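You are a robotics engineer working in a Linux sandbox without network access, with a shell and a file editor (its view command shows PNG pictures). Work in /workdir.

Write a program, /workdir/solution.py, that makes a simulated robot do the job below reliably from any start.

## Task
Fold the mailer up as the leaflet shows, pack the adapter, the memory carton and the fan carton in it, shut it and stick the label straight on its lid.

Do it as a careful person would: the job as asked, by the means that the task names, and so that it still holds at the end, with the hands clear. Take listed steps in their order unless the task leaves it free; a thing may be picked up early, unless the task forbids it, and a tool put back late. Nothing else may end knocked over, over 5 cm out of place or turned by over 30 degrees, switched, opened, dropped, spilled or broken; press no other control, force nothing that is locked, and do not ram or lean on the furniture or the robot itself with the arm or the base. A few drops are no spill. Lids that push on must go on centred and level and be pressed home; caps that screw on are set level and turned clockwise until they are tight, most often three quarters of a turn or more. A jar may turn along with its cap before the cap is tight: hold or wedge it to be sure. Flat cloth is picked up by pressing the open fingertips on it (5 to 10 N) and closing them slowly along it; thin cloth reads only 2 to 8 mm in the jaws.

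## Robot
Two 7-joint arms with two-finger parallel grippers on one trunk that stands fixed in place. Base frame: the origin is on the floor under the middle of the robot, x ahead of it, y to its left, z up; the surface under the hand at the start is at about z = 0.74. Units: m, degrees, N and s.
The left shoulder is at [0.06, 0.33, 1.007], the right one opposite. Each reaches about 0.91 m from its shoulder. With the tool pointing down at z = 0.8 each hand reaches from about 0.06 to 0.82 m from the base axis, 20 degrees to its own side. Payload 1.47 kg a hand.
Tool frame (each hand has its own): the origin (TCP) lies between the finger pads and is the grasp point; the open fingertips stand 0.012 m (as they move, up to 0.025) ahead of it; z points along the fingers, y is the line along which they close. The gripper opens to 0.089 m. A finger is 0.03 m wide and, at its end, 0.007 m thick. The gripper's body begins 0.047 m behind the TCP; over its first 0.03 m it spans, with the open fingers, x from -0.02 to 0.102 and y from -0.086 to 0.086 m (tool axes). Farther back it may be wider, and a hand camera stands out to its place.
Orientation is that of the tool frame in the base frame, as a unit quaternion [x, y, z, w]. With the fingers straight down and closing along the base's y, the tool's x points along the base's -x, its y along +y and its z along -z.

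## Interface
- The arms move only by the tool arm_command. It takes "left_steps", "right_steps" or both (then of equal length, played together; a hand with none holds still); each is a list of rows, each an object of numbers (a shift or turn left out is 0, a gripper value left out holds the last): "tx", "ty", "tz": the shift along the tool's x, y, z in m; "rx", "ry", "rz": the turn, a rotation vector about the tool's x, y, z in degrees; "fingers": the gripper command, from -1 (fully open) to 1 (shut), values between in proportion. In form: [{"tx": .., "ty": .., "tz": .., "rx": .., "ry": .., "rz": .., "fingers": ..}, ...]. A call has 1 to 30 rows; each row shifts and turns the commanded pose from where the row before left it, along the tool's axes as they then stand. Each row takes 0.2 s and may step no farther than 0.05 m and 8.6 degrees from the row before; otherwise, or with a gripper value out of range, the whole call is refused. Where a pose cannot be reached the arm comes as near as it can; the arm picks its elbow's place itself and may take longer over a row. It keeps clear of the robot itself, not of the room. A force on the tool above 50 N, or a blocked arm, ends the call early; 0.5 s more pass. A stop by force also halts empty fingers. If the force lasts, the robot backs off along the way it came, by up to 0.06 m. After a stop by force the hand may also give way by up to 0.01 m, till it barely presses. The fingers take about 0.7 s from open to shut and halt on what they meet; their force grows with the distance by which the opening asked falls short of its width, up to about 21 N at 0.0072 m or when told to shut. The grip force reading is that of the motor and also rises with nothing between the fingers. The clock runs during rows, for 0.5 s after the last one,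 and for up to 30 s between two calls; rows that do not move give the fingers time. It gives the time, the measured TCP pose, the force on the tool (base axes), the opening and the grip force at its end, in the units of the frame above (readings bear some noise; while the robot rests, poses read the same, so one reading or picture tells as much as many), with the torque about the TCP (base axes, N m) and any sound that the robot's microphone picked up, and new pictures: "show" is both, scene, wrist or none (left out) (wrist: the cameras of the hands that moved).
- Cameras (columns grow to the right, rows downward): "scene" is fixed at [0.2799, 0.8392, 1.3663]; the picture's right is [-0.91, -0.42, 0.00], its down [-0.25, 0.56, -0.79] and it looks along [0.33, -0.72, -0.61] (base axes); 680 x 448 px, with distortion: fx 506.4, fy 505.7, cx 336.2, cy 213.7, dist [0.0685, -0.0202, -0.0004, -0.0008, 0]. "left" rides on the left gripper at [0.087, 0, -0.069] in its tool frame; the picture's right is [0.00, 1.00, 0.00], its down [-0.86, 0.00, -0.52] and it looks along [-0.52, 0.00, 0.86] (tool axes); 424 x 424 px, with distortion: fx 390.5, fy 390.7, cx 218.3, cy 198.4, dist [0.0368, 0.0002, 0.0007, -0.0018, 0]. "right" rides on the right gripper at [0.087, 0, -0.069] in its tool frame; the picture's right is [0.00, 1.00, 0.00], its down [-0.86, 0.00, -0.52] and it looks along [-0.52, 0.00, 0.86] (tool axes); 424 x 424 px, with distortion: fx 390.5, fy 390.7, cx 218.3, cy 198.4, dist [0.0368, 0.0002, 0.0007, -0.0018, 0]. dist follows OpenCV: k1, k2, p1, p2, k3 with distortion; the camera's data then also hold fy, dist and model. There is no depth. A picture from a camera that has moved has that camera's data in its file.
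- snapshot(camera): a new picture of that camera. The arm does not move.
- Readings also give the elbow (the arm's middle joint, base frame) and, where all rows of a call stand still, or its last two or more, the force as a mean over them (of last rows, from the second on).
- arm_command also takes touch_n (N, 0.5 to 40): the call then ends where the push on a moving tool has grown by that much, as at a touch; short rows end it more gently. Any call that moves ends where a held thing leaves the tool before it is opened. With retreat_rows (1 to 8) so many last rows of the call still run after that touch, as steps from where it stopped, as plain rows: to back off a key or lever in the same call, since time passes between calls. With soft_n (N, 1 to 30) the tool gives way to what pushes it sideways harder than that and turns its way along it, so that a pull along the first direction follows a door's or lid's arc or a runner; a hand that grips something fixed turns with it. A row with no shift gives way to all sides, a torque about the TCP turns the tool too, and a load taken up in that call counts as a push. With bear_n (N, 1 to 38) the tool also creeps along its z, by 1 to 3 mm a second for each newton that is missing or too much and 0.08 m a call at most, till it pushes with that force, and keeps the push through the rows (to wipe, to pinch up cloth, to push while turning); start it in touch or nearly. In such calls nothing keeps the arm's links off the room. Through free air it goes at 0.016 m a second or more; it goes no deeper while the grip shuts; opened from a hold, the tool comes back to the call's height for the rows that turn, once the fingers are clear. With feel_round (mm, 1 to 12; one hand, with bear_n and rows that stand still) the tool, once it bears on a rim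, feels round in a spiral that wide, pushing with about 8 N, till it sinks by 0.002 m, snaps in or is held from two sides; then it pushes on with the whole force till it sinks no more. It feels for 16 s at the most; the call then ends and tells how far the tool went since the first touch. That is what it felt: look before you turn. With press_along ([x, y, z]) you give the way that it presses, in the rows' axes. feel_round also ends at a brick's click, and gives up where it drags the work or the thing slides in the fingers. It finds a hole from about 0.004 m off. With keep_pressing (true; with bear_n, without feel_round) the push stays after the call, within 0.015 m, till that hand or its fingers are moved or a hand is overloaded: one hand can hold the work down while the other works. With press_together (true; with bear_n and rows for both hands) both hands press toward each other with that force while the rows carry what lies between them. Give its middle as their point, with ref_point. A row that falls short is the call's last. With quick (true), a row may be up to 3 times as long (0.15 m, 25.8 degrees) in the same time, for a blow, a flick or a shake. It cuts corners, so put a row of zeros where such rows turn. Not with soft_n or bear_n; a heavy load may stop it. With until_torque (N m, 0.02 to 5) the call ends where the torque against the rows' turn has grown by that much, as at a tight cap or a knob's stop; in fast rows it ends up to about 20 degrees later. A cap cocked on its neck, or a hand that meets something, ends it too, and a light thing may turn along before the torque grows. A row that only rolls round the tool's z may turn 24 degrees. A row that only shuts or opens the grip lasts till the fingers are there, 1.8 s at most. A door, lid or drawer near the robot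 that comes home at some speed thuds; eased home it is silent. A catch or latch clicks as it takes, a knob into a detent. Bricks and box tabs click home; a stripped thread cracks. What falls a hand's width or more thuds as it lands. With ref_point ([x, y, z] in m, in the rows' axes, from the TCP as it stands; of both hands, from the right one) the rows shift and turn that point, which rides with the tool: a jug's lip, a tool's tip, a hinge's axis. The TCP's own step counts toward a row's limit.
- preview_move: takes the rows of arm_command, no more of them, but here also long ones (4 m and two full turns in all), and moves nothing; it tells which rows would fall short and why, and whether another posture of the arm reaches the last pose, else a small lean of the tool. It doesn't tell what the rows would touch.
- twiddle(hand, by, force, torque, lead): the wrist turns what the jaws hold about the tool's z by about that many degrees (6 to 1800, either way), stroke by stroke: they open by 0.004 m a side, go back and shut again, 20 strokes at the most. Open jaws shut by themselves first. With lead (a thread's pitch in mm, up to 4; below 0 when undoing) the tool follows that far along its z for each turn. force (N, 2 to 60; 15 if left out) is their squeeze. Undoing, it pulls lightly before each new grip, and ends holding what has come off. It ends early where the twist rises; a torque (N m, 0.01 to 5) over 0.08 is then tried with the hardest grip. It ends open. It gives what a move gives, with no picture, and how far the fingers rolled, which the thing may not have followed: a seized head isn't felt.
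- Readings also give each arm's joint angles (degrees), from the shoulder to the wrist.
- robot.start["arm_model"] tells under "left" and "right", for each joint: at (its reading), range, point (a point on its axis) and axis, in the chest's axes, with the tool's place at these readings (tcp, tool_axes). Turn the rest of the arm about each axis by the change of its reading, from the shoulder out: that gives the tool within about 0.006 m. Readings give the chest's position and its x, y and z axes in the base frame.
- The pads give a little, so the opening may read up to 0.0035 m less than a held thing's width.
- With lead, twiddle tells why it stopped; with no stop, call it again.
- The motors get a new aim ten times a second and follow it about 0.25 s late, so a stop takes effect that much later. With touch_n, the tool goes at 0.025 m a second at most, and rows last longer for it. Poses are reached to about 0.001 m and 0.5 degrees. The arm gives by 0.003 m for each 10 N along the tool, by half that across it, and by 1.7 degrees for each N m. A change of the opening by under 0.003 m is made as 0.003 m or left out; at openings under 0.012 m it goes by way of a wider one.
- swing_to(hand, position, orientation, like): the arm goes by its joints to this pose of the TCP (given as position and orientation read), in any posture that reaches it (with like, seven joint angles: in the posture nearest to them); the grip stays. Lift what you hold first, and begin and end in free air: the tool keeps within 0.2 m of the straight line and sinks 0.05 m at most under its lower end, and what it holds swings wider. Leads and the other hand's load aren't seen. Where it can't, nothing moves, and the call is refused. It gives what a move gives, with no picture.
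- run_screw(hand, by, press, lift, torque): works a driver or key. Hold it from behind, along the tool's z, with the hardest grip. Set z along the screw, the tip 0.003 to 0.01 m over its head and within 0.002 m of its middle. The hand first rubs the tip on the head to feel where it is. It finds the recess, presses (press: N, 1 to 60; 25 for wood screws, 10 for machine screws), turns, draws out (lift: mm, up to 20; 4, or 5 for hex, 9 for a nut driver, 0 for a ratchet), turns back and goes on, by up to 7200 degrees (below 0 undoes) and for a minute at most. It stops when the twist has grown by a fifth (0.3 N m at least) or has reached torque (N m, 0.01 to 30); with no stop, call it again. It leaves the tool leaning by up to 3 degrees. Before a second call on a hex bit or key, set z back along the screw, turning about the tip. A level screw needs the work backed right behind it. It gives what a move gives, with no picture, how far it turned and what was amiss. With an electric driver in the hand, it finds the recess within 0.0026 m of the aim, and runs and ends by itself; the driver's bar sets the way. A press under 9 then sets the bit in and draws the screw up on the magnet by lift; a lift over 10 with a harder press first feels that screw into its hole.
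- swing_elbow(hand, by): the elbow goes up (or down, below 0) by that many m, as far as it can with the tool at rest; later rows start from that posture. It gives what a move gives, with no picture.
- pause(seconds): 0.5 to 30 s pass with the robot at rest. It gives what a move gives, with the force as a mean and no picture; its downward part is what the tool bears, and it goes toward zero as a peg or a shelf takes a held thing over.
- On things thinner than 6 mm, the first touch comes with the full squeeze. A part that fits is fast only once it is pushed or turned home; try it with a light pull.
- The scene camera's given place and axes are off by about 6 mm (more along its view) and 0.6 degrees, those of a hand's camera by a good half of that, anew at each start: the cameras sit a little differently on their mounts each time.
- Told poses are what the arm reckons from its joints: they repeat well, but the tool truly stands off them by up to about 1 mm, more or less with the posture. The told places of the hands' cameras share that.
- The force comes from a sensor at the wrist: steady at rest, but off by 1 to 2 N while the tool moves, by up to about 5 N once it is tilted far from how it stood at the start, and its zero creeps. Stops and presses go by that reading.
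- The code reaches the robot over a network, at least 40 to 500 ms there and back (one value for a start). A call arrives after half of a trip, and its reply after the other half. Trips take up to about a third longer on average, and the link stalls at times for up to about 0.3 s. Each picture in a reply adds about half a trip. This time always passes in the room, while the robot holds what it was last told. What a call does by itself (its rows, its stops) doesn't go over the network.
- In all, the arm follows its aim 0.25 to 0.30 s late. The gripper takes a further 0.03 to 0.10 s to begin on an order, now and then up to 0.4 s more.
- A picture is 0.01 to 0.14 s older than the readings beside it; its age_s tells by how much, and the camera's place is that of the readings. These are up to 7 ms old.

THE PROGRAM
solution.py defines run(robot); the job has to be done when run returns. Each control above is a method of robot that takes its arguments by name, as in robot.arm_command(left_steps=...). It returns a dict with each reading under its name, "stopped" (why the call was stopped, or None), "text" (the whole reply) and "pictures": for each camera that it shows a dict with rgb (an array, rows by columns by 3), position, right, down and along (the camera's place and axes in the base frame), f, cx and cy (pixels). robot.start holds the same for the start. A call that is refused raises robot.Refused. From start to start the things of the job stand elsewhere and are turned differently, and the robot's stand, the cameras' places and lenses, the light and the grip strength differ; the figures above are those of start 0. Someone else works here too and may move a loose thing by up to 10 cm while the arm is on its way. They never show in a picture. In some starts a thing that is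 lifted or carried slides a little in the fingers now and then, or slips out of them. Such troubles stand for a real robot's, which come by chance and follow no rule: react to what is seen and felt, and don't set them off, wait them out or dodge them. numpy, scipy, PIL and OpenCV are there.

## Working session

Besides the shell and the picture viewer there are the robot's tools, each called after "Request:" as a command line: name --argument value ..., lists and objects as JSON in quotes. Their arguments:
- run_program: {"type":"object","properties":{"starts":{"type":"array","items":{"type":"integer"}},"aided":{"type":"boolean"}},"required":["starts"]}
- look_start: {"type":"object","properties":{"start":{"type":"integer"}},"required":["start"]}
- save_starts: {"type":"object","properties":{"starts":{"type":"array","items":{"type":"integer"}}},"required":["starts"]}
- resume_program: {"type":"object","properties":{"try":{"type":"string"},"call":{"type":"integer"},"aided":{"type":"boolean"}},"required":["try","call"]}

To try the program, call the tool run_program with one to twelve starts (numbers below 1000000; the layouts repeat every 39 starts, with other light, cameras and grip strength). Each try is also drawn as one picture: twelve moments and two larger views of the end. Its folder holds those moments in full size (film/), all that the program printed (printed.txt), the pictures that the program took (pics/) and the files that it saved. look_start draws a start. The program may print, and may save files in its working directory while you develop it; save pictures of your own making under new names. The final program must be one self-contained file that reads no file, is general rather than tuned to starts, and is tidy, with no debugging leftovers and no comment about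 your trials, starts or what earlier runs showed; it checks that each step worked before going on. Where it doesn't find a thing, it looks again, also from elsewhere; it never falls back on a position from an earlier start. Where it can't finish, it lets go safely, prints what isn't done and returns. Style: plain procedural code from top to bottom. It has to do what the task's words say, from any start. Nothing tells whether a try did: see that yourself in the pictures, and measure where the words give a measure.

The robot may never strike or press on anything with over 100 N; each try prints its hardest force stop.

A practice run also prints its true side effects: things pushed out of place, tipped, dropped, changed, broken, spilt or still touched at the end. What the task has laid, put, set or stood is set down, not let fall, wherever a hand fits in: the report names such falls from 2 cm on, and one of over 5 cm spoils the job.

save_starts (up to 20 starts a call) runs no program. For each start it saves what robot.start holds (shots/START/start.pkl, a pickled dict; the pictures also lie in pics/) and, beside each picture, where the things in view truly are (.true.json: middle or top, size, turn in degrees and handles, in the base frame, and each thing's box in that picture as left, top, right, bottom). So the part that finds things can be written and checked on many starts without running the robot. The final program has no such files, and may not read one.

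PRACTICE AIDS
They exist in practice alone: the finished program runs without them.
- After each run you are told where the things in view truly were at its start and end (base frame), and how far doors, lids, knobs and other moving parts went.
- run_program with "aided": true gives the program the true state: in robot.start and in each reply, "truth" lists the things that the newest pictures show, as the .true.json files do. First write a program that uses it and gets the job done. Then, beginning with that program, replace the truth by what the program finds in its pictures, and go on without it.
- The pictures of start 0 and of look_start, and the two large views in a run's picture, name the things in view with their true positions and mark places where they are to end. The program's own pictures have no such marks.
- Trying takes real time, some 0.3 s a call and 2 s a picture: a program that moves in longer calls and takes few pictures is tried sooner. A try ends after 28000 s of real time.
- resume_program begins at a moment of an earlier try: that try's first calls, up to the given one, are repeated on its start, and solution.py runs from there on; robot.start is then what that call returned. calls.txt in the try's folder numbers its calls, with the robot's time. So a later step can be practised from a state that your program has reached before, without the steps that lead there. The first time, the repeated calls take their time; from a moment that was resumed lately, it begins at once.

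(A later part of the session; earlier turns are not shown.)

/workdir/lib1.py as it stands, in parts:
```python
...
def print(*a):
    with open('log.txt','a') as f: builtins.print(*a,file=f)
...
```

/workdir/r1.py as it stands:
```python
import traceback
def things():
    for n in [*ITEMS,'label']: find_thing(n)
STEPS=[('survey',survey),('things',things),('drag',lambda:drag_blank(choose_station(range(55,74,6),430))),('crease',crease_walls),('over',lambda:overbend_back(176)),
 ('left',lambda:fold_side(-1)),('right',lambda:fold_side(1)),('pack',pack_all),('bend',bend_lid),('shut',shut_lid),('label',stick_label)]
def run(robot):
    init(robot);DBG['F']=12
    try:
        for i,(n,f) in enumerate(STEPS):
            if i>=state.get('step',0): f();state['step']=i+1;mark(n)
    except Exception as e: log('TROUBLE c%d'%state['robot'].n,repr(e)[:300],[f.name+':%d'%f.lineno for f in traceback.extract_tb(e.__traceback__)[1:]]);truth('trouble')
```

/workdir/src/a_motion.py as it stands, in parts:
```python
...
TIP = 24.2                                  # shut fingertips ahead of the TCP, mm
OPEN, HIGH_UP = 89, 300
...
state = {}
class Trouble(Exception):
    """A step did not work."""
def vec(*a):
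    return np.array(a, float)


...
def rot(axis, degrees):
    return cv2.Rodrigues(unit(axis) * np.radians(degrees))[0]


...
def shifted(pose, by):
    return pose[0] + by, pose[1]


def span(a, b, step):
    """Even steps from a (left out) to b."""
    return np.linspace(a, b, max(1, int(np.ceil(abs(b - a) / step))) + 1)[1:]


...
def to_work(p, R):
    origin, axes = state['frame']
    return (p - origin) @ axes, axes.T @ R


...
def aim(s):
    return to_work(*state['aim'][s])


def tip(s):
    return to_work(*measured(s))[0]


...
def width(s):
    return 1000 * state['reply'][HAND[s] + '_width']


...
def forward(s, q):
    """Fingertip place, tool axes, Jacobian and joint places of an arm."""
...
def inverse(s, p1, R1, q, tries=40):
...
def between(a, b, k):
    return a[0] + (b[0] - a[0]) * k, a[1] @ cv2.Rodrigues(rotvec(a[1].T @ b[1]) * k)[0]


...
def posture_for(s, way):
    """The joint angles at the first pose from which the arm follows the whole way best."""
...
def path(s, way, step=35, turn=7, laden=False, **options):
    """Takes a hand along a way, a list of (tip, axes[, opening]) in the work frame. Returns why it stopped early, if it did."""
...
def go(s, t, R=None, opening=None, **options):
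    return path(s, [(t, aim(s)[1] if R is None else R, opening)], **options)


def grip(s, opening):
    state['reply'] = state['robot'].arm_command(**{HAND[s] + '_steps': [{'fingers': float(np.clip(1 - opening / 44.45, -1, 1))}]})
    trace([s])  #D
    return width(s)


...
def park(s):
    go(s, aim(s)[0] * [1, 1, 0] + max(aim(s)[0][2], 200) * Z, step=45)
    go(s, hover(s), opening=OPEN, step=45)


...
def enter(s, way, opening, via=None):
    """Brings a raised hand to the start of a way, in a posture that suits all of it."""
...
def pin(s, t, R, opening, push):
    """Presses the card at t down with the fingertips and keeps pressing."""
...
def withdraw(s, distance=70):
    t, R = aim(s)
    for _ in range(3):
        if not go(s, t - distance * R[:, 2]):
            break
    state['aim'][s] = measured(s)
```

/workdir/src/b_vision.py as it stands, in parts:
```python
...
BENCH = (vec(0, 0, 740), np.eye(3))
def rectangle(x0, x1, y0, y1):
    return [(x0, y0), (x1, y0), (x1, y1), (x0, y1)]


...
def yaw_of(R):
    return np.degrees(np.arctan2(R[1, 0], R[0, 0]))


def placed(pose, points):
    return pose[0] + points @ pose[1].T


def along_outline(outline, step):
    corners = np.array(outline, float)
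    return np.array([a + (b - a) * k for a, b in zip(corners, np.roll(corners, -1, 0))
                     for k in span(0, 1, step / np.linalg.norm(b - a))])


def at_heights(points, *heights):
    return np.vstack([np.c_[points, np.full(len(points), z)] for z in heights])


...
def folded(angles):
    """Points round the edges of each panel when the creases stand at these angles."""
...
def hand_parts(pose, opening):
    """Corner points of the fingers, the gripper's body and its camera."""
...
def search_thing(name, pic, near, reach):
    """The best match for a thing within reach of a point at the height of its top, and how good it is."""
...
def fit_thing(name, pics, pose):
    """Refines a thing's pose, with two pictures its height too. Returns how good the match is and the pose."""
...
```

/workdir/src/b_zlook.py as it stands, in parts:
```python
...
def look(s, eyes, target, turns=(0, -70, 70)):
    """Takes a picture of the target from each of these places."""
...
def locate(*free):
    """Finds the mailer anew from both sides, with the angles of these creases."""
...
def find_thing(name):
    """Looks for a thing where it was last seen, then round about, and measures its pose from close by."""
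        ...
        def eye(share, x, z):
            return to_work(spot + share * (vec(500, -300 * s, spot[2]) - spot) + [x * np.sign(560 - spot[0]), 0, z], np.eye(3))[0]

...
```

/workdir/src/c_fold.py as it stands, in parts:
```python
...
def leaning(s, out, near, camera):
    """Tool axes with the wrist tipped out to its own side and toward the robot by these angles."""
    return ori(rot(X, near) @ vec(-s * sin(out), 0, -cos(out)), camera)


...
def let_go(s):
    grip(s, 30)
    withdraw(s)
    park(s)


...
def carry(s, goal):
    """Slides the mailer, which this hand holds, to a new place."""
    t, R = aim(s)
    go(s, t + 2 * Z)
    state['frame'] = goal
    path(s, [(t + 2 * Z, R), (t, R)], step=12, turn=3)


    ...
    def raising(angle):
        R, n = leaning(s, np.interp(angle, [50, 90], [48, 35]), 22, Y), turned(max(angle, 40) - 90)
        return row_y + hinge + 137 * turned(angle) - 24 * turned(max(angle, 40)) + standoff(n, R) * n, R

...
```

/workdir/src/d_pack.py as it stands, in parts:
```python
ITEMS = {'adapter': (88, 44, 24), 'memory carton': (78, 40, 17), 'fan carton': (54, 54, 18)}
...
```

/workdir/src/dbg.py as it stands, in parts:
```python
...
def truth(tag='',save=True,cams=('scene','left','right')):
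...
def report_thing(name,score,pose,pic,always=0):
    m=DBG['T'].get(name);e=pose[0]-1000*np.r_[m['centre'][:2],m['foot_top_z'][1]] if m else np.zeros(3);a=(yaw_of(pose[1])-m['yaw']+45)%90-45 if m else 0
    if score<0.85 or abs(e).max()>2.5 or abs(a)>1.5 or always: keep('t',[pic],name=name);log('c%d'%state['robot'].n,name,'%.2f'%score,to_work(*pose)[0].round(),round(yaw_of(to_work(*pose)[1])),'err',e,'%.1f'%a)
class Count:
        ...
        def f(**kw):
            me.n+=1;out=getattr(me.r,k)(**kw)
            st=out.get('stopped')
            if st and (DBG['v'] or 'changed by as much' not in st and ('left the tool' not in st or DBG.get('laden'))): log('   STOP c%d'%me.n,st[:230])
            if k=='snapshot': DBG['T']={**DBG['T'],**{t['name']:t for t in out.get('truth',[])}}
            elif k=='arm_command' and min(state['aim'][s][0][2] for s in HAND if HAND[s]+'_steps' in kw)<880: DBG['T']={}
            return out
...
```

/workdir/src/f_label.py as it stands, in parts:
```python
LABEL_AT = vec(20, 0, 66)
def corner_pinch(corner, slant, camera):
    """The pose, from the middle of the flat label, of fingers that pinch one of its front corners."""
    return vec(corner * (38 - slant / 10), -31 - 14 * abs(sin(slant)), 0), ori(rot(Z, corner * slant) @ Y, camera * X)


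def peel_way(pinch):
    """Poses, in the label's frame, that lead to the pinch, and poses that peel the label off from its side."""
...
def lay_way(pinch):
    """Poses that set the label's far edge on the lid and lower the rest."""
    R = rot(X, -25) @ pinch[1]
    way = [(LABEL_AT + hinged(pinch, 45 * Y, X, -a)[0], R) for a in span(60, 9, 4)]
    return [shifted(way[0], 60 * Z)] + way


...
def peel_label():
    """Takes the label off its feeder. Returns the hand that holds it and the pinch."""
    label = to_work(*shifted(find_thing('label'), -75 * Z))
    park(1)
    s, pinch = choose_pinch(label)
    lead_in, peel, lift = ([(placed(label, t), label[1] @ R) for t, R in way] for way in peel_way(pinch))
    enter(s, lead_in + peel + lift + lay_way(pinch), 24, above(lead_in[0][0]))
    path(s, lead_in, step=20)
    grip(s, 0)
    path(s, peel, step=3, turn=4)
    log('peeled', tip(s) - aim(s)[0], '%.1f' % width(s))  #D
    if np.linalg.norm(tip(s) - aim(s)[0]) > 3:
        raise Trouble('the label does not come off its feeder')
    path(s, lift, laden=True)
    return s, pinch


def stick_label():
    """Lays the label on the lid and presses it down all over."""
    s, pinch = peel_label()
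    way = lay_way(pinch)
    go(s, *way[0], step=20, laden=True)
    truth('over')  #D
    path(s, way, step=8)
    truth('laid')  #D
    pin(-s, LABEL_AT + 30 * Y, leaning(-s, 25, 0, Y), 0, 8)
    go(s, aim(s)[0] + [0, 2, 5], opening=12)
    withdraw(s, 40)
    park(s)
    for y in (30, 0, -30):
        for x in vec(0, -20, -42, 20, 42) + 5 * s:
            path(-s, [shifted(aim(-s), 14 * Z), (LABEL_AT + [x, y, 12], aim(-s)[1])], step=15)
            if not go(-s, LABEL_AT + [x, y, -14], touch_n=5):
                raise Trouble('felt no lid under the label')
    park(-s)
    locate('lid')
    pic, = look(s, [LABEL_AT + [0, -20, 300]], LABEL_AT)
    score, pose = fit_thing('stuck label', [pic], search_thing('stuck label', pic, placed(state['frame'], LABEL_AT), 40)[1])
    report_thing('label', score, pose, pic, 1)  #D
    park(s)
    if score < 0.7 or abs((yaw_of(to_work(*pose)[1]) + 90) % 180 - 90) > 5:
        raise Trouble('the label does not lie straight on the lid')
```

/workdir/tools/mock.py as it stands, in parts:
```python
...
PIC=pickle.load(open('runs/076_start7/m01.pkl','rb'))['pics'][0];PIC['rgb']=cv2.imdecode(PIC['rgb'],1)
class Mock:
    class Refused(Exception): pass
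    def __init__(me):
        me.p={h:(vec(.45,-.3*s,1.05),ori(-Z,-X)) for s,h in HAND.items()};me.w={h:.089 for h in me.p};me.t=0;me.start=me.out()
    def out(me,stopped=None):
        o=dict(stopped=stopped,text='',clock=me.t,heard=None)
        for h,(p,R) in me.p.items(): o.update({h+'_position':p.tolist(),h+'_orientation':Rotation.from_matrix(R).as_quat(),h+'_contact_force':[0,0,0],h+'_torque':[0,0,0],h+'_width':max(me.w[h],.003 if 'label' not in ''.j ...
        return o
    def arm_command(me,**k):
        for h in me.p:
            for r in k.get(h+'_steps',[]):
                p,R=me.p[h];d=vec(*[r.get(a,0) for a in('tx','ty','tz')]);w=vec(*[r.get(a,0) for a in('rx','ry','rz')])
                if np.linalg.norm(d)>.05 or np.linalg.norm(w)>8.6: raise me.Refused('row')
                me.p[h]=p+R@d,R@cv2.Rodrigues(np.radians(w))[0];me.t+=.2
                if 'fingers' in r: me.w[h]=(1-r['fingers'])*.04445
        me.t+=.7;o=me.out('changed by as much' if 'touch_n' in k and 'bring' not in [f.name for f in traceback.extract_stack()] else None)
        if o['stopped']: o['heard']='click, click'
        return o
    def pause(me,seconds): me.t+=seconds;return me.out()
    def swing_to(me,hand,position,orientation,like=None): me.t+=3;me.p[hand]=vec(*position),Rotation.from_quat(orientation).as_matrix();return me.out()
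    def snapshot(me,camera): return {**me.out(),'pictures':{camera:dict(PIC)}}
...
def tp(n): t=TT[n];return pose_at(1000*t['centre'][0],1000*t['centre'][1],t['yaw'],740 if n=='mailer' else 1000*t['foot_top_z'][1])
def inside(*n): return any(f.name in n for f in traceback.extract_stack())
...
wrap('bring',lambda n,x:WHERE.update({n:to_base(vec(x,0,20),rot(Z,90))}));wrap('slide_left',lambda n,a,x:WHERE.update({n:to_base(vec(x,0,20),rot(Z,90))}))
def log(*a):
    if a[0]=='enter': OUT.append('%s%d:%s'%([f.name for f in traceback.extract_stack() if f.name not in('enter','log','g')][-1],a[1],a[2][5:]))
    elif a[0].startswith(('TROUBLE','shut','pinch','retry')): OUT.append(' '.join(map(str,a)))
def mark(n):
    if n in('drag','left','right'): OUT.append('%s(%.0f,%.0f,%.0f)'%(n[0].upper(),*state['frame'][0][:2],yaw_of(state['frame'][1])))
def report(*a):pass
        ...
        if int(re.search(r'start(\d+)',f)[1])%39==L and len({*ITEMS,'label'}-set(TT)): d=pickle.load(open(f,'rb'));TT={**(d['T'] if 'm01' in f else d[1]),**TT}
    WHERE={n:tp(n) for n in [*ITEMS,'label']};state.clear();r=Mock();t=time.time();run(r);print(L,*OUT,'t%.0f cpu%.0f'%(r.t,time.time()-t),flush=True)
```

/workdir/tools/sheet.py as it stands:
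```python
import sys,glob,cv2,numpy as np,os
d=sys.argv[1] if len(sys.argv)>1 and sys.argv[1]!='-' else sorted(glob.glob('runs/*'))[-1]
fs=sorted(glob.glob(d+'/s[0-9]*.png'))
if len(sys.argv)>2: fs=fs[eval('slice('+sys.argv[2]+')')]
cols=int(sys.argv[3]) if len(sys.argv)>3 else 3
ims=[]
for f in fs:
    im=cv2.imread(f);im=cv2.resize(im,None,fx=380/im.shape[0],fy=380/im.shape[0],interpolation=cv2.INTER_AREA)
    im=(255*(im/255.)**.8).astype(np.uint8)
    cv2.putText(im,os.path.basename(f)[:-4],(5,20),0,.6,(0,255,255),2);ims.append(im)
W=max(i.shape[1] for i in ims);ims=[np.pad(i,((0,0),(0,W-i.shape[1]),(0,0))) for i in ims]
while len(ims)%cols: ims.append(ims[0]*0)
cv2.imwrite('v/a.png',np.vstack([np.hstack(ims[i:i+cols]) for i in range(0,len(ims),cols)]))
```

View /workdir/v/b.png

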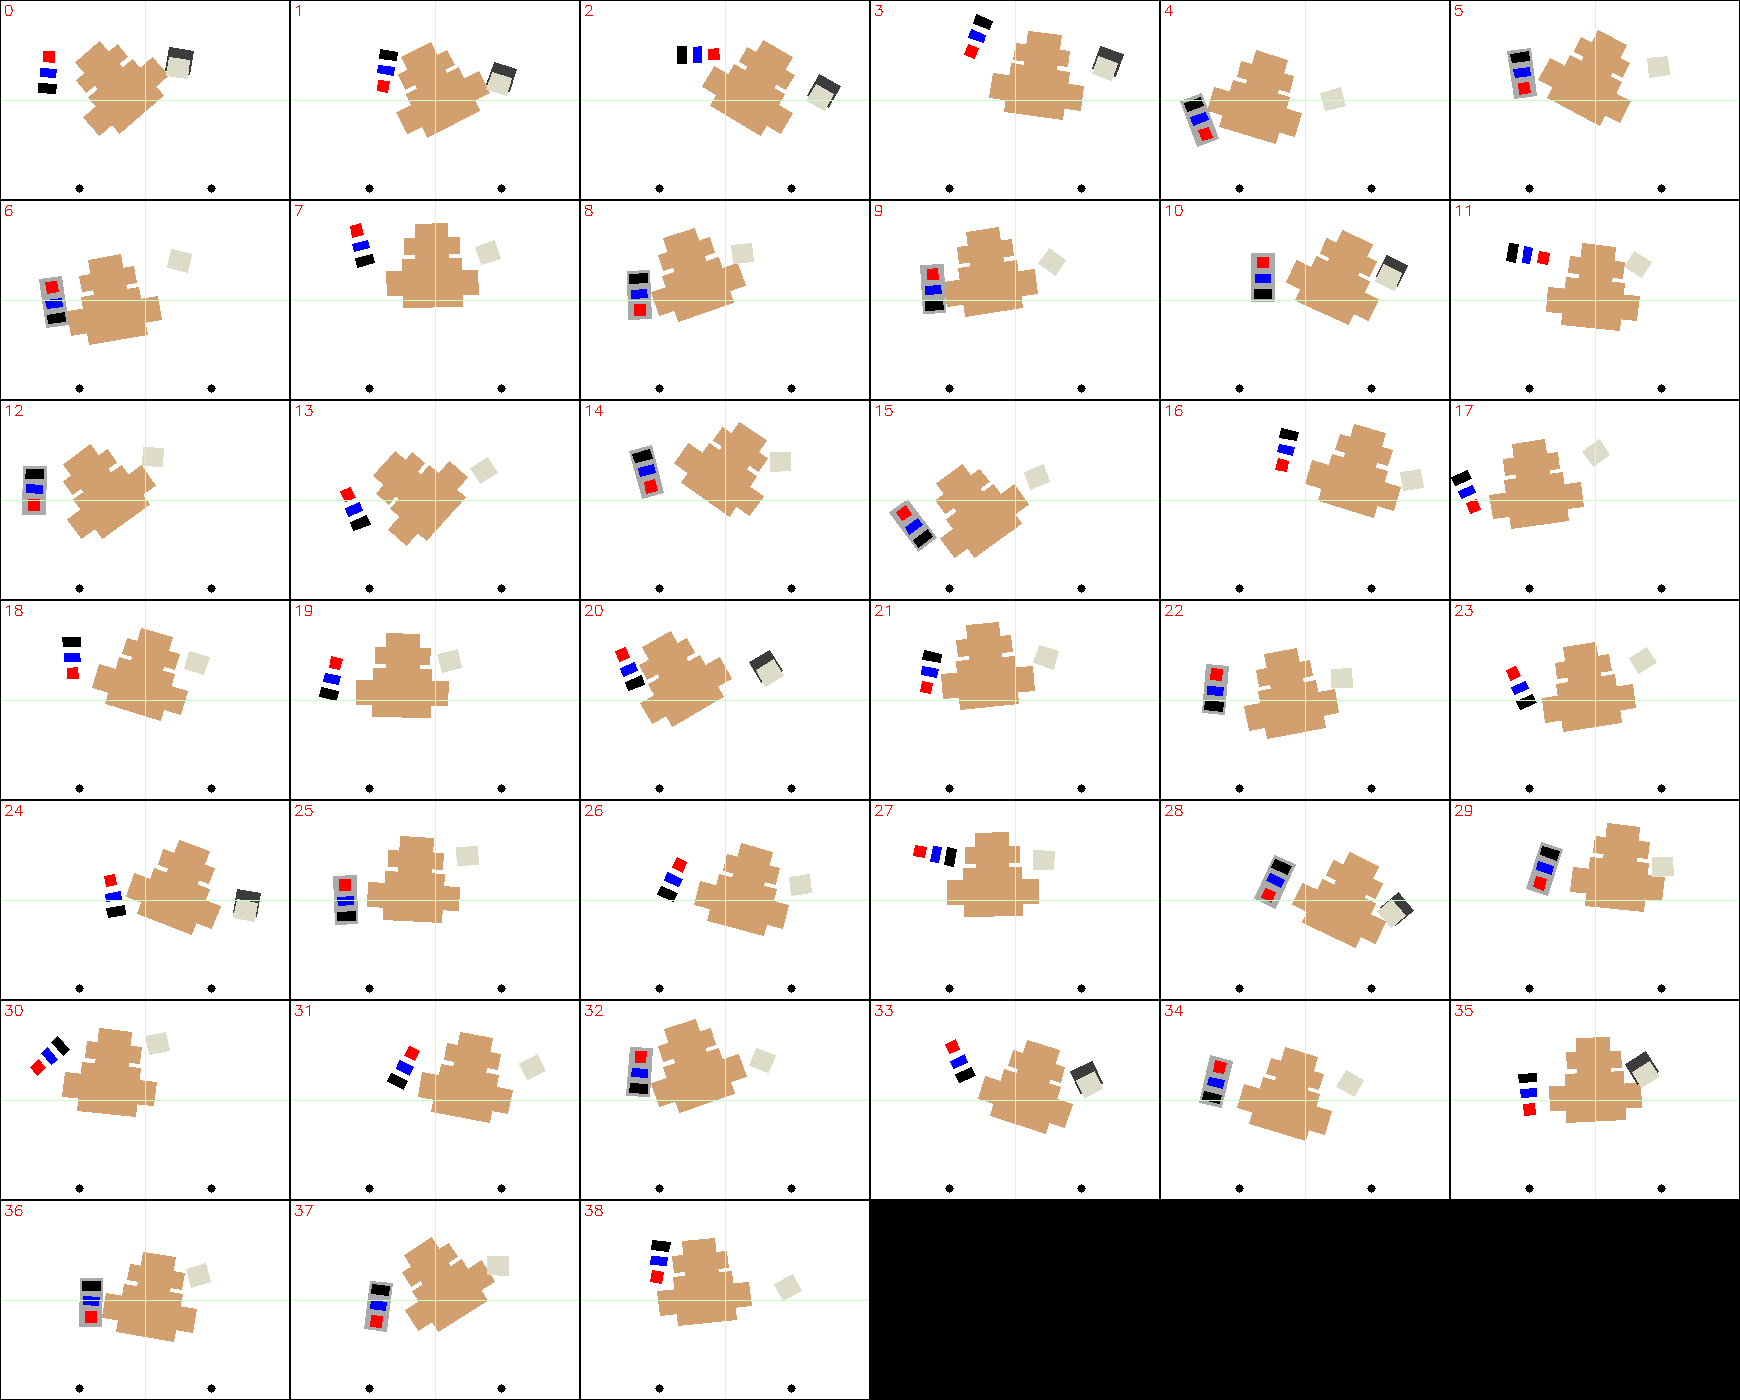

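```bash
cd /workdir && python3 - <<'E'
s=open('tools/mock.py').read()
s=s.replace("class Mock:",'''NEAR={};Q={}
def edge_points(parts): return np.vstack([a+(b-a)*k for P in parts for a in P for b in P for k in(0,.25,.5)])
HP={w:np.unique(edge_points(hand_parts((np.zeros(3),np.eye(3)),w)).round(),axis=0) for w in range(0,100,10)}
def boxes():
    l=tp('label');yield 'feeder',l,vec(0,41,-37.5),vec(59,55,37.5)
    if not inside('stick_label'): yield 'feeder',l,vec(0,0,0),vec(51,46,1)
    for n in ITEMS:
        if np.linalg.norm(WHERE[n][0]-tp(n)[0])<1 and not inside('bring','rake'): yield 'item',tp(n),vec(0,0,-15),vec(*ITEMS[n][:2],30)/2
    m=tp('memory carton')
    if not inside('bring','rake'): yield 'tray',(m[0]*[1,1,0]+744.5*Z,m[1]),0,vec(56,120,4.5)
def who(): return ([f.name for f in traceback.extract_stack() if f.name not in('go','path','f','g','arm_command','near','who','check','swing_to','enter','withdraw','park','swing','moved','carry','pin')])[-1]
def near(tag,P,r=0):
    for n,pose,c,h in boxes():
        e=abs((P-pose[0])@pose[1]-c)-h;d=(np.linalg.norm(np.maximum(e,0),axis=1)+np.minimum(e.max(1),0)-r).min()
        if d<(12 if tag!='card' else 4) and not(n=='feeder' and d>1 and inside('peel_label')): k=who()+':'+tag+'/'+n;NEAR[k]=min(NEAR.get(k,99),d)
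def arm_points(s):
    p,R,_,pl=forward(s,Q[s]);k=np.linspace(0,1,8)[:,None]
    return np.vstack([pl[3]+(pl[5]-pl[3])*k,p-R[:,2]*(120+170*k)])
def check(s,p,R,w):
    p=1000*p+TIP*R[:,2]
    if s in Q:
        q=inverse(s,p,R,Q[s])
        if q is None: NEAR[who()+':ik%d'%s]=0
        else: Q[s]=q
        if p[2]<950: near('arm',arm_points(s),55)
        if -s in Q:
            d=np.linalg.norm(arm_points(s)[:,None]-arm_points(-s),axis=2).min()-110
            if d<25: k=who()+':arms';NEAR[k]=min(NEAR.get(k,99),d)
    if p[2]<900: near('hand',placed((p,R),HP[int(round(w*100))*10]))
def moved(a,b,angles):
    P=np.vstack(folded(angles))
    for k in np.linspace(.1,1,10): near('card',placed(between(a,b,k),P))
class Mock:''')
s=s.replace("if 'fingers' in r: me.w[h]=(1-r['fingers'])*.04445","if 'fingers' in r: me.w[h]=(1-r['fingers'])*.04445\n                check(1 if h=='right' else -1,*me.p[h],me.w[h])")
s=s.replace(".as_matrix();return me.out()",".as_matrix();s=1 if hand=='right' else -1;Q[s]=np.radians(like);check(s,*me.p[hand],me.w[hand]);return me.out()")
s=s.replace("def log(*a):",'''def wrap2(name):
    old=globals()[name]
    def g(*a): f=state['frame'];o=old(*a);moved(f,state['frame'],{**state['angles'],**({'front':66,'back':36} if inside('crease_walls') else {})});return o
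    globals()[name]=g
wrap2('carry');wrap2('drag_blank')
def log(*a):''')
s=s.replace("if a[0]=='enter': OUT","if a[0]=='enter' and float(a[2][5:])>8.5: OUT").replace("'TROUBLE','shut',","'TROUBLE',")
s=s.replace("state.clear();","state.clear();NEAR.clear();Q.clear();").replace("print(L,*OUT,'t%.0f cpu%.0f'%(r.t,time.time()-t),flush=True)","print(L,*OUT,*['%s=%.0f'%kv for kv in NEAR.items()],flush=True)")
s=s.replace("if n in('drag','left','right'):","if n in('drag','left','right') and '-s' in sys.argv:")
open('tools/mock.py','w').write(s)
E
cat > mockall <<'E'
#!/bin/bash
cd /workdir; export OMP_NUM_THREADS=1 OPENBLAS_NUM_THREADS=1
python3 tools/mock.py "$@" $(seq 0 19) > /tmp/m1.txt 2>&1 & python3 tools/mock.py "$@" $(seq 20 38) > /tmp/m2.txt 2>&1; wait; cat /tmp/m1.txt /tmp/m2.txt | sed "s/Trouble('a place is out of reach')/REACH/;s/'//g;s/:[0-9]\{3,4\}\([],]\)/\1/g" | awk 'NF>1'
E
chmod +x mockall; ./mk r1.py; ./mockall -s
```

```text
0 D(416,111,-89) L(489,141,-92) R(489,141,-92) pinch 1 [1, 0, -1] 1.2 hold_front:ik1=0 fold_ear:hand/feeder=3 fold_ear:arm/feeder=5 pack:ik-1=0
1 D(421,14,-90) L(451,-21,-99) R(456,9,-99) pinch 1 [-1, 0, 1] 1.0 crease_walls:card/tray=-1 fold_ear:hand/item=10 fold_ear:hand/feeder=3 fold_ear:arm/feeder=7 pack:ik-1=0 stick_label:ik1=0
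2 D(432,-107,-94) TROUBLE c173 REACH [<lambda>, fold_side, hold_front, enter]
3 D(477,-80,-90) L(521,-55,-90) R(521,-55,-90) rake rake-1:8.9 rake pinch 1 [-1, 0, 1] 2.0
4 D(347,180,-94) L(475,245,-100) R(475,245,-100) TROUBLE c284 REACH [pack_all, pack, g:79, bring, enter] look:arms=21 <lambda>:card/tray=1 roll_side:hand/item=-4 roll_side:arms=21 fold_ear:hand/feeder=-7 fold_ear:ik1=0 fold_side:ik1=0
5 D(438,0,-90) L(493,10,-90) R(493,10,-90) pinch 1 [-1, 25, -1] 4.0 fold_ear:hand/feeder=-0 stick_label:arms=12
6 D(427,85,-89) L(488,117,-89) R(488,117,-89) pinch 1 [1, 0, -1] 1.4 hold_front:ik1=0 grip:ik1=0 fold_side:ik1=0 roll_side:ik1=0 roll_side:hand/item=-4 fold_ear:hand/feeder=3 fold_ear:arm/feeder=10 pack:ik-1=0
7 D(525,40,-90) L(560,60,-90) R(560,60,-90) rake-1:8.7 rake pinch 1 [-1, 25, -1] 4.6 fold_ear:hand/item=6 fold_ear:hand/feeder=-6 stick_label:arms=6
8 D(460,120,-73) L(495,137,-76) R(489,166,-82) pinch 1 [-1, 0, -1] 2.1 crease_walls:card/tray=1 fold_side:card/tray=1 fold_ear:hand/item=1 fold_ear:hand/feeder=5 fold_ear:arm/feeder=5
9 D(463,108,-86) L(501,109,-92) R(498,129,-89) pinch 1 [1, 25, -1] 3.8 <lambda>:card/tray=0 fold_ear:hand/item=4 roll_side:hand/item=-2 fold_ear:hand/feeder=3
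10 D(446,-99,-92) L(485,-93,-98) R(491,-53,-89) pinch 1 [-1, 0, -1] 1.0 fold_ear:hand/item=-4 roll_side:hand/item=5 fold_ear:hand/feeder=3
11 D(452,92,-100) L(492,81,-97) R(492,81,-97) pinch 1 [1, 0, 1] 2.7 overbend_back:hand/feeder=6 fold_ear:hand/feeder=6 pack:ik-1=0
12 D(424,198,-91) L(484,234,-88) R(484,234,-88) pinch 1 [1, 0, 1] 1.8 fold_ear:hand/item=6 roll_side:hand/item=9 pack:ik-1=0
13 D(396,47,-91) L(476,78,-94) R(478,99,-91) pinch 1 [-1, 0, 1] 9.8 TROUBLE c493 REACH [stick_label, peel_label, enter] roll_side:hand/item=4 fold_ear:hand/feeder=-7
14 D(471,18,-89) L(506,29,-89) R(506,29,-89) pinch 1 [-1, 0, -1] 3.6 fold_ear:hand/feeder=3
15 D(390,163,-84) L(438,195,-87) R(494,264,-87) pinch -1 [-1, 0, -1] 3.1 roll_side:hand/item=3 fold_ear:hand/feeder=2 pack:ik-1=0 peel_label:arms=-7 stick_label:arms=18
16 D(512,-150,-89) L(568,-141,-83) R(561,-129,-92) rake pinch 1 [1, 25, 1] 4.9 overbend_back:hand/feeder=10 overbend_back:ik-1=0
17 D(431,237,-81) L(480,265,-81) R(497,275,-81) pinch -1 [-1, 0, 1] 4.0 look:arms=-5 fold_ear:hand/feeder=1 pack:ik-1=0 peel_label:arms=-48 grip:arms=7 stick_label:arms=-61
18 D(432,10,-89) L(487,34,-89) R(487,34,-89) pinch 1 [1, 0, 1] 1.2 fold_ear:hand/feeder=3 fold_ear:arm/feeder=8 stick_label:ik1=0
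19 D(444,203,-88) L(490,215,-88) R(490,225,-91) TROUBLE c284 REACH [pack_all, pack, g:79, bring, enter] fold_ear:hand/item=1 fold_ear:hand/feeder=7
20 D(496,142,-92) L(539,157,-92) R(533,176,-89) pinch 1 [-1, 25, -1] 5.9 crease_walls:card/tray=0 fold_side:card/tray=0 fold_ear:hand/item=-1 roll_side:hand/item=9 fold_ear:hand/feeder=4 pack:ik-1=0 stick_label:arms=7
21 D(526,129,-89) overbend_back1:11.5 L(567,140,-95) R(563,170,-92) pinch 1 [1, 0, 1] 1.6 overbend_back:ik1=0 fold_ear:hand/item=6 roll_side:hand/item=4 fold_ear:hand/feeder=0 pack:ik-1=0
22 D(407,110,-89) L(449,146,-92) R(485,180,-92) pinch 1 [-1, 0, 1] 1.9 fold_ear:hand/item=-3 roll_side:hand/item=5 fold_ear:hand/feeder=2 pack:ik-1=0
23 D(441,32,-85) L(476,37,-82) R(490,69,-91) pinch 1 [1, 0, -1] 10.1 peel_label1:10.0 fold_ear:hand/item=4 fold_ear:hand/feeder=5
24 D(398,-160,-109) TROUBLE c180 REACH [<lambda>, fold_side, fold_ear, enter]
25 D(456,109,-91) hold_front1:10.4 L(500,128,-91) R(500,128,-91) pinch 1 [-1, 0, -1] 2.2 roll_side:hand/item=-2 pack:ik-1=0
26 D(436,-16,-90) L(475,-30,-102) R(490,9,-90) pinch 1 [-1, 25, -1] 4.1 fold_ear:hand/item=7 roll_side:hand/item=0 stick_label:arms=12
27 D(462,124,-87) L(500,126,-90) R(500,126,-90) pinch 1 [-1, 0, 1] 1.6 fold_ear:hand/feeder=3 fold_ear:arm/feeder=-4 pack:ik-1=0
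28 D(380,-57,-91) L(414,-98,-115) R(422,-59,-100) pinch 1 [-1, 0, -1] 1.3 crease_walls:card/tray=-3 fold_ear:hand/item=6 roll_side:hand/item=6 fold_ear:hand/feeder=2 roll_side:hand/feeder=11 stick_label:ik1=0
29 D(471,-18,-91) L(509,-29,-94) R(506,1,-91) pinch 1 [-1, 25, 1] 4.0 fold_ear:hand/feeder=-4 stick_label:arms=11
30 D(482,213,-91) L(529,204,-85) R(529,204,-85) pinch -1 [-1, 0, -1] 3.5 pack:ik-1=0 peel_label:arms=-97 grip:arms=12 stick_label:arms=-61
31 D(466,-97,-91) L(504,-122,-91) R(508,-93,-91) pinch 1 [-1, 0, -1] 9.7 peel_label1:10.6 fold_ear:hand/item=5
32 D(512,116,-89) L(555,129,-95) R(547,159,-89) pinch 1 [1, 0, -1] 1.5 fold_ear:hand/item=2 roll_side:hand/item=0 fold_ear:hand/feeder=-3 pack:ik-1=0
33 D(432,0,-90) L(469,10,-90) R(479,20,-90) pinch 1 [1, 0, 1] 11.7 peel_label1:11.9 fold_ear:hand/item=6 fold_ear:hand/feeder=3
34 D(395,65,-91) L(491,143,-91) R(491,143,-91) pinch 1 [1, 0, -1] 1.1 fold_ear:hand/item=2 roll_side:hand/item=5 fold_ear:hand/feeder=3 pack:ik-1=0
35 D(402,20,-83) L(442,27,-86) R(451,69,-92) pinch -1 [-1, 25, 1] 7.2 fold_ear:hand/item=4 fold_ear:hand/feeder=-6 peel_label:arms=-46 stick_label:arms=-13
36 D(377,-31,-75) L(414,-17,-81) R(411,13,-87) pinch 1 [-1, 25, -1] 3.8 crease_walls:card/tray=-2 fold_side:card/tray=-2 fold_ear:hand/item=2 fold_ear:hand/feeder=3 fold_ear:arm/feeder=10 stick_label:arms=20
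37 D(413,-36,-90) L(465,-28,-87) R(493,7,-90) pinch 1 [-1, 0, 1] 3.9 fold_ear:hand/item=4 roll_side:hand/item=2 fold_ear:hand/feeder=3 stick_label:ik1=0
38 D(433,67,-90) L(476,85,-90) R(486,85,-90) pinch -1 [-1, 25, 1] 11.4 peel_label-1:9.3 fold_ear:hand/feeder=4
```

```bash
cd /workdir && ./ed <<'E'
@c_
def choose_station(depths, ahead, left=240): ... key=cost)
=>
def choose_station(depths, best, room):
    """A pose for the mailer near the best place and at one of these depths from the edge, with this room clear round it."""
    feet = np.vstack([placed(pose, at_heights(along_outline(FEEDER if name == 'label' else TRAY, 25), 0))
                      for name, pose in state['things'].items()])
    room = np.array(room)
    low_enough = room[:, 4] < feet[:, 2:] - BENCH[0][2]

    def cost(pose):
        points = ((feet - pose[0]) @ pose[1])[:, None, :2]
        overlap = np.minimum(points - room[:, [0, 2]], room[:, [1, 3]] - points).min(2)[low_enough].max() + 20
        off = (pose[0][:2] - best) / [50, 130]
        return max(0, overlap / 6) ** 2 + off @ off + ((yaw_of(pose[1]) + 90) / 8) ** 2

    return min(((placed(state['edge'], vec(x, depth + abs(turn) * (depth > 85), 0)), state['edge'][1] @ rot(Z, turn))
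                for x in range(-400, 400, 10) for depth in depths for turn in range(-21, 22, 3)), key=cost)
@c_
FRONT, BACK = vec(0, -59, 1.5), vec(0, 59, 1.5)
=>
FRONT, BACK = vec(0, -59, 1.5), vec(0, 59, 1.5)
FEEDER, TRAY = rectangle(-59, 59, -46, 96), rectangle(-56, 56, -48, 48)

# The room that card and hands need at each stage, as boxes: left, right, front, back and height above the bench.
ROOM_FLAT = [(-235, 235, -60, 60, 0), (-150, 150, -120, 230, 0), (-80, 80, 0, 295, 0)]
ROOM_LEFT = [(-235, 230, -60, 60, 0), (-165, 150, -90, 125, 0), (-140, 140, 0, 210, 60)]
ROOM_RIGHT = [(-110, 245, -60, 60, 0), (0, 310, -80, 135, 35)]
ROOM_BOX = [(-130, 150, -100, 90, 0)]
@c_
choose_station(range(90, 140, 10), 490))
=>
choose_station(range(90, 150, 10), (490, 0), ROOM_LEFT))
@c_
    carry(-s, choose_station(range(90, 200, 10), 490, 190 if s > 0 else 240))
=>
    carry(-s, choose_station(range(90, 200, 10), (490, -50 * s), ROOM_LEFT if s < 0 else ROOM_RIGHT))
@c_
    let_go(-s)
=>
    if s > 0:
        carry(-s, choose_station(range(90, 200, 10), (500, 20), ROOM_BOX))
    let_go(-s)
@c_
[35, 15]) if
=>
[30, 15]) if
@c_
    start, R = raising(25)
=>
    first = 13 + pivot / 8
    start, R = raising(first)
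@c_
span(25, 90, 4)
=>
span(first, 90, 4)
@r1.py
range(55,74,6),430)
=>
range(55,74,6),(430,0),ROOM_FLAT)
@f_
def choose_pinch(label): ... END
=>
def choose_pinch(label):
    """The pinch with which the right hand peels and lays the label most easily and keeps clear of the box."""
    def cost(corner, slant, camera):
        pinch = corner_pinch(corner, slant, camera)
        way = [(placed(label, t), label[1] @ R) for t, R in sum(peel_way(pinch), [])]
        arm = placed(way[5], np.array([(55, 0, -110)] + [(0, 0, -z) for z in range(60, 340, 20)]))
        gap = np.linalg.norm(np.maximum(0, abs(arm[:, :2]) - [96, 61]), axis=1).min()
        return posture_for(1, way + lay_way(pinch))[0] + abs(slant) / 15 + max(0, (80 - gap) / 8) ** 2

    how = min(((corner, slant, camera) for corner in (1, -1) for slant in (0, -25, 25, 50) for camera in (1, -1)), key=lambda how: cost(*how))
    log('pinch', how, '%.1f' % cost(*how))  #D
    return corner_pinch(*how)


def peel_label():
    """Takes the label off its feeder with the right hand. Returns the pinch."""
    label = to_work(*shifted(find_thing('label'), -75 * Z))
    pinch = choose_pinch(label)
    lead_in, peel, lift = ([(placed(label, t), label[1] @ R) for t, R in way] for way in peel_way(pinch))
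    enter(1, lead_in + peel + lift + lay_way(pinch), 24, lead_in[0][0] + 60 * Z)
    path(1, lead_in, step=20)
    grip(1, 0)
    path(1, peel, step=3, turn=4)
    log('peeled', tip(1) - aim(1)[0], '%.1f' % width(1))  #D
    if np.linalg.norm(tip(1) - aim(1)[0]) > 3:
        raise Trouble('the label does not come off its feeder')
    path(1, lift, laden=True)
    return pinch


def stick_label():
    """Lays the label on the lid and presses it down all over."""
    go(-1, vec(-330, 30, HIGH_UP), step=45)
    way = lay_way(peel_label())
    go(1, *way[0], step=20, laden=True)
    truth('over')  #D
    path(1, way, step=8)
    truth('laid')  #D
    pin(-1, LABEL_AT + 30 * Y, leaning(-1, 25, 0, Y), 0, 8)
    truth('pinned')  #D
    go(1, aim(1)[0] + [0, 2, 5], opening=12)
    withdraw(1, 40)
    truth('off')  #D
    park(1)
    for y in (30, 0, -30):
        for x in vec(0, -20, -42, 20, 42) + 5:
            path(-1, [shifted(aim(-1), 14 * Z), (LABEL_AT + [x, y, 12], aim(-1)[1])], step=15)
            if not go(-1, LABEL_AT + [x, y, -14], touch_n=5):
                raise Trouble('felt no lid under the label')
    park(-1)
    locate('lid')
    pic, = look(1, [LABEL_AT + [0, -20, 300]], LABEL_AT)
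    truth('end')  #D
    score, pose = fit_thing('stuck label', [pic], search_thing('stuck label', pic, placed(state['frame'], LABEL_AT), 40)[1])
    report_thing('label', score, pose, pic, 1)  #D
    park(1)
    if score < 0.7 or abs((yaw_of(to_work(*pose)[1]) + 90) % 180 - 90) > 5:
        raise Trouble('the label does not lie straight on the lid')

E
./mk r1.py; ./mockall | sed 's/pinch //'; ./mk r1.py 077_start17 508
```

```text
0 (1, 0, 1) 1.2 fold_ear:hand/feeder=-4 fold_ear:arm/feeder=-0
1 (-1, 0, 1) 1.0 stick_label:ik1=0
2 (-1, 0, 1) 1.4 stick_label:ik1=0
3 rake rake-1:8.9 rake (-1, 0, -1) 2.0
4 (-1, 0, 1) 2.0 look:arms=21 overbend_back:arm/feeder=-3 overbend_back:hand/feeder=-0 roll_side:hand/feeder=3 roll_side:arm/feeder=6 fold_side:card/feeder=-2 pack:ik-1=0
5 (-1, 25, 1) 3.3 fold_ear:arm/feeder=2 fold_ear:hand/feeder=-2 stick_label:arms=11
6 (1, 0, 1) 3.0 fold_ear:hand/feeder=0 stick_label:ik1=0
7 rake-1:8.7 rake (-1, 25, -1) 3.7 overbend_back:hand/feeder=-3 overbend_back:arm/feeder=10 stick_label:arms=6
8 (1, 0, 1) 2.7 fold_ear:arm/feeder=9 fold_ear:hand/feeder=0
9 (1, 25, 1) 4.7
10 (-1, 0, -1) 1.0 fold_ear:hand/item=12
11 (1, 25, 1) 3.3 fold_ear:arm/feeder=4 fold_ear:hand/feeder=-1
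12 (1, 50, 1) 5.1
13 (-1, 50, -1) 6.4 overbend_back:hand/feeder=-4 overbend_back:arm/feeder=-2 fold_ear:arm/feeder=3 fold_ear:hand/feeder=-1 stick_label:arms=-18
14 (1, -25, -1) 3.5 fold_ear:hand/feeder=3
15 (1, -25, 1) 3.3 overbend_back:hand/feeder=-1
16 rake (-1, 50, -1) 5.5 stick_label:arms=-35
17 (1, -25, -1) 5.1 look:arms=-5 pack:ik-1=0
18 (1, 0, 1) 1.2 fold_ear:arm/feeder=6 fold_ear:hand/feeder=-1
19 (1, 0, 1) 4.7 fold_ear:arm/feeder=0 fold_ear:hand/feeder=-1
20 (-1, 25, -1) 5.1 overbend_back:hand/feeder=1 fold_side:card/feeder=1 stick_label:arms=8
21 (1, 0, 1) 4.0 overbend_back:hand/feeder=5
22 (-1, 0, 1) 1.1 overbend_back:hand/feeder=-1
23 (-1, 50, 1) 6.6 overbend_back:hand/feeder=-15 overbend_back:arm/feeder=0 fold_ear:hand/feeder=6 stick_label:arms=-18
24 (1, 50, 1) 4.9 nudge_back:ik-1=0 fold_side:ik-1=0 roll_side:hand/feeder=7
25 (-1, 0, 1) 2.6 fold_ear:hand/feeder=-1 fold_ear:arm/feeder=2 stick_label:ik1=0
26 (-1, 25, 1) 3.4 stick_label:arms=12
27 (1, 0, 1) 1.8 fold_ear:hand/feeder=-4 fold_ear:arm/feeder=-1
28 hold_front1:11.2 (-1, 0, -1) 1.3 roll_side:hand/feeder=-1 roll_side:arm/feeder=-16
29 (-1, 25, 1) 3.3 stick_label:arms=11
30 (-1, 0, 1) 3.9 fold_ear:arm/feeder=12 fold_ear:hand/feeder=-1 pack:ik-1=0
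31 (-1, 50, -1) 5.9 stick_label:arms=-18
32 (1, 0, 1) 1.5 overbend_back:hand/feeder=-1
33 (1, 50, 1) 6.2
34 (1, 0, 1) 1.1 overbend_back:hand/feeder=-1
35 (-1, 50, -1) 6.0 overbend_back:hand/feeder=-1 overbend_back:arm/feeder=-2 stick_label:arms=-17
36 (-1, 25, 1) 3.2 overbend_back:hand/feeder=3 fold_ear:arm/feeder=6 fold_ear:hand/feeder=3 stick_label:arms=11
37 (-1, 25, -1) 3.2 overbend_back:hand/feeder=8 fold_ear:hand/feeder=4 fold_ear:arm/feeder=5 stick_label:arms=12
38 (1, 50, 1) 5.8 overbend_back:hand/feeder=-1 overbend_back:arm/feeder=4
```

Request:
resume_program --try "077_start17" --call 508 --aided true

```text
start 17: the program ran to its end; ended at 1039 s after 91 calls; force stops 0; side effects: none; picture: runs/083_start17/film.png
truly, at the start (base frame, m): mailer middle [0.497, 0.292, 0.741], turned -82.0 degrees; adapter middle [0.611, 0.668, 0.758], turned -67.0 degrees; mailer inside top [0.501, 0.292, 0.743], turned -82.0 degrees; memory carton middle [0.541, 0.639, 0.754], turned -67.0 degrees; fan carton middle [0.466, 0.607, 0.755], turned -67.0 degrees; label middle [0.735, -0.006, 0.815], turned -54.0 degrees; mailer right inner wall middle [0.524, 0.099, 0.741], turned to 0.0 degrees (shut 90.0, open 0.0); mailer right wall top middle [0.519, 0.133, 0.741], turned to 0.0 degrees (shut 90.0, open 0.0); mailer right front ear middle [0.425, 0.164, 0.741], turned to -0.0 degrees (shut 90.0, open 0.0); mailer right outer wall middle [0.514, 0.168, 0.741], turned to -0.0 degrees (shut 90.0, open 0.0); mailer right back ear middle [0.601, 0.189, 0.741], turned to 0.0 degrees (shut 90.0, open 0.0); mailer left inner wall middle [0.47, 0.484, 0.741], turned to 0.0 degrees (shut 90.0, open 0.0); mailer front wall middle [0.408, 0.279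, 0.741], turned to 0.0 degrees (shut 90.0, open 0.0); mailer left wall top middle [0.475, 0.45, 0.741], turned to 0.0 degrees (shut 90.0, open 0.0); mailer left front ear middle [0.393, 0.394, 0.741], turned to -0.0 degrees (shut 90.0, open 0.0); mailer left outer wall middle [0.48, 0.416, 0.741], turned to -0.0 degrees (shut 90.0, open 0.0)
truly, at the end (base frame, m): label middle [0.513, 0.255, 0.804], turned -80.0 degrees; mailer right wall top middle [0.526, 0.187, 0.805], turned to 83.3 degrees (shut 90.0, open 0.0); mailer left wall top middle [0.494, 0.365, 0.804], turned to 91.1 degrees (shut 90.0, open 0.0); mailer right outer wall middle [0.527, 0.184, 0.773], turned to 89.6 degrees (shut 90.0, open 0.0); mailer right lid wing middle [0.525, 0.198, 0.779], turned to 95.3 degrees (shut 90.0, open 0.0); mailer right inner wall middle [0.525, 0.191, 0.774], turned to 96.0 degrees (shut 90.0, open 0.0); mailer left lid wing middle [0.497, 0.356, 0.779], turned to 92.8 degrees (shut 90.0, open 0.0); mailer left outer wall middle [0.494, 0.368, 0.773], turned to 89.6 degrees (shut 90.0, open 0.0); mailer left inner wall middle [0.495, 0.361, 0.773], turned to 88.2 degrees (shut 90.0, open 0.0); mailer lid middle [0.511, 0.276, 0.802], turned to 91.5 degrees (shut 90.0, open 0.0); mailer front wall middle [0.452, 0.266, 0.773], turned to 89.4 degrees (shut 90.0, open 0.0); mailer tuck flap middle [0.455, 0.266, 0.772], turned to 88.1 degrees (shut 90.0, open 0.0); label feeder middle [0.765, 0.016, 0.777], turned -54.0 degrees; mailer back wall middle [0.568, 0.286, 0.773], turned to 90.8 degrees (shut 90.0, open 0.0); grey work tray middle [0.535, 0.636, 0.744], turned -67.0 degrees
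truly, parts that move: mailer right inner wall turns from 90 (shut) to 0 (open) degrees: 0 at the start, 0 to 96 on the way, 96 at the end; mailer right wall top turns from 90 (shut) to 0 (open) degrees: 0 at the start, 0 to 83.3 on the way, 83.3 at the end; mailer right front ear turns from 90 (shut) to 0 (open) degrees: -0 at the start, -0 to 89.5 on the way, 89.5 at the end; mailer right outer wall turns from 90 (shut) to 0 (open) degrees: -0 at the start, -0 to 89.6 on the way, 89.6 at the end; mailer right back ear turns from 90 (shut) to 0 (open) degrees: 0 at the start, 0 to 0 on the way, 0 at the end; mailer left inner wall turns from 90 (shut) to 0 (open) degrees: 0 at the start, 0 to 88.2 on the way, 88.2 at the end; mailer front wall turns from 90 (shut) to 0 (open) degrees: 0 at the start, 0 to 89.4 on the way, 89.4 at the end; mailer left wall top turns from 90 (shut) to 0 (open) degrees: 0 at the start, 0 to 91.1 on the way, 91.1 at the end
```

```bash
cd /workdir && ./lg; python3 tools/sheet.py - 0,9,1 1
```

```text
--- 083_start17
pinch (1, -25, -1) 5.1
peeled [0.1 -0.3 -0.1] 0.3
 # 1 over BW=91 FW=89 L=91 LIW=88 LLW=93 LOW=90 LWT=91 RIW=96 ROW=90 RWT=83 TF=88
 # 2 laid BW=91 FW=89 L=91 LIW=88 LLW=93 LOW=90 LWT=91 RFE=90 RIW=96 ROW=90 RWT=83 TF=88
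 # 3 pinned BW=91 FW=89 L=91 LIW=88 LLW=93 LOW=90 LWT=91 RFE=90 RIW=96 RLW=95 ROW=90 RWT=83 TF=88
 # 4 off BW=91 FW=89 L=92 LIW=88 LWT=91 RFE=90 RIW=96 RLW=95 ROW=90 RWT=83 TF=88
c589 box [510 275] -79.8 sh1.00 L=92/92 RIW=90/96 RLW=101/95 RWT=90/83 
 # 5 end 
c597 label 1.00 [21 -2 66] 180 err [-0.6 -0.1 0] 0.2
== label c599
```

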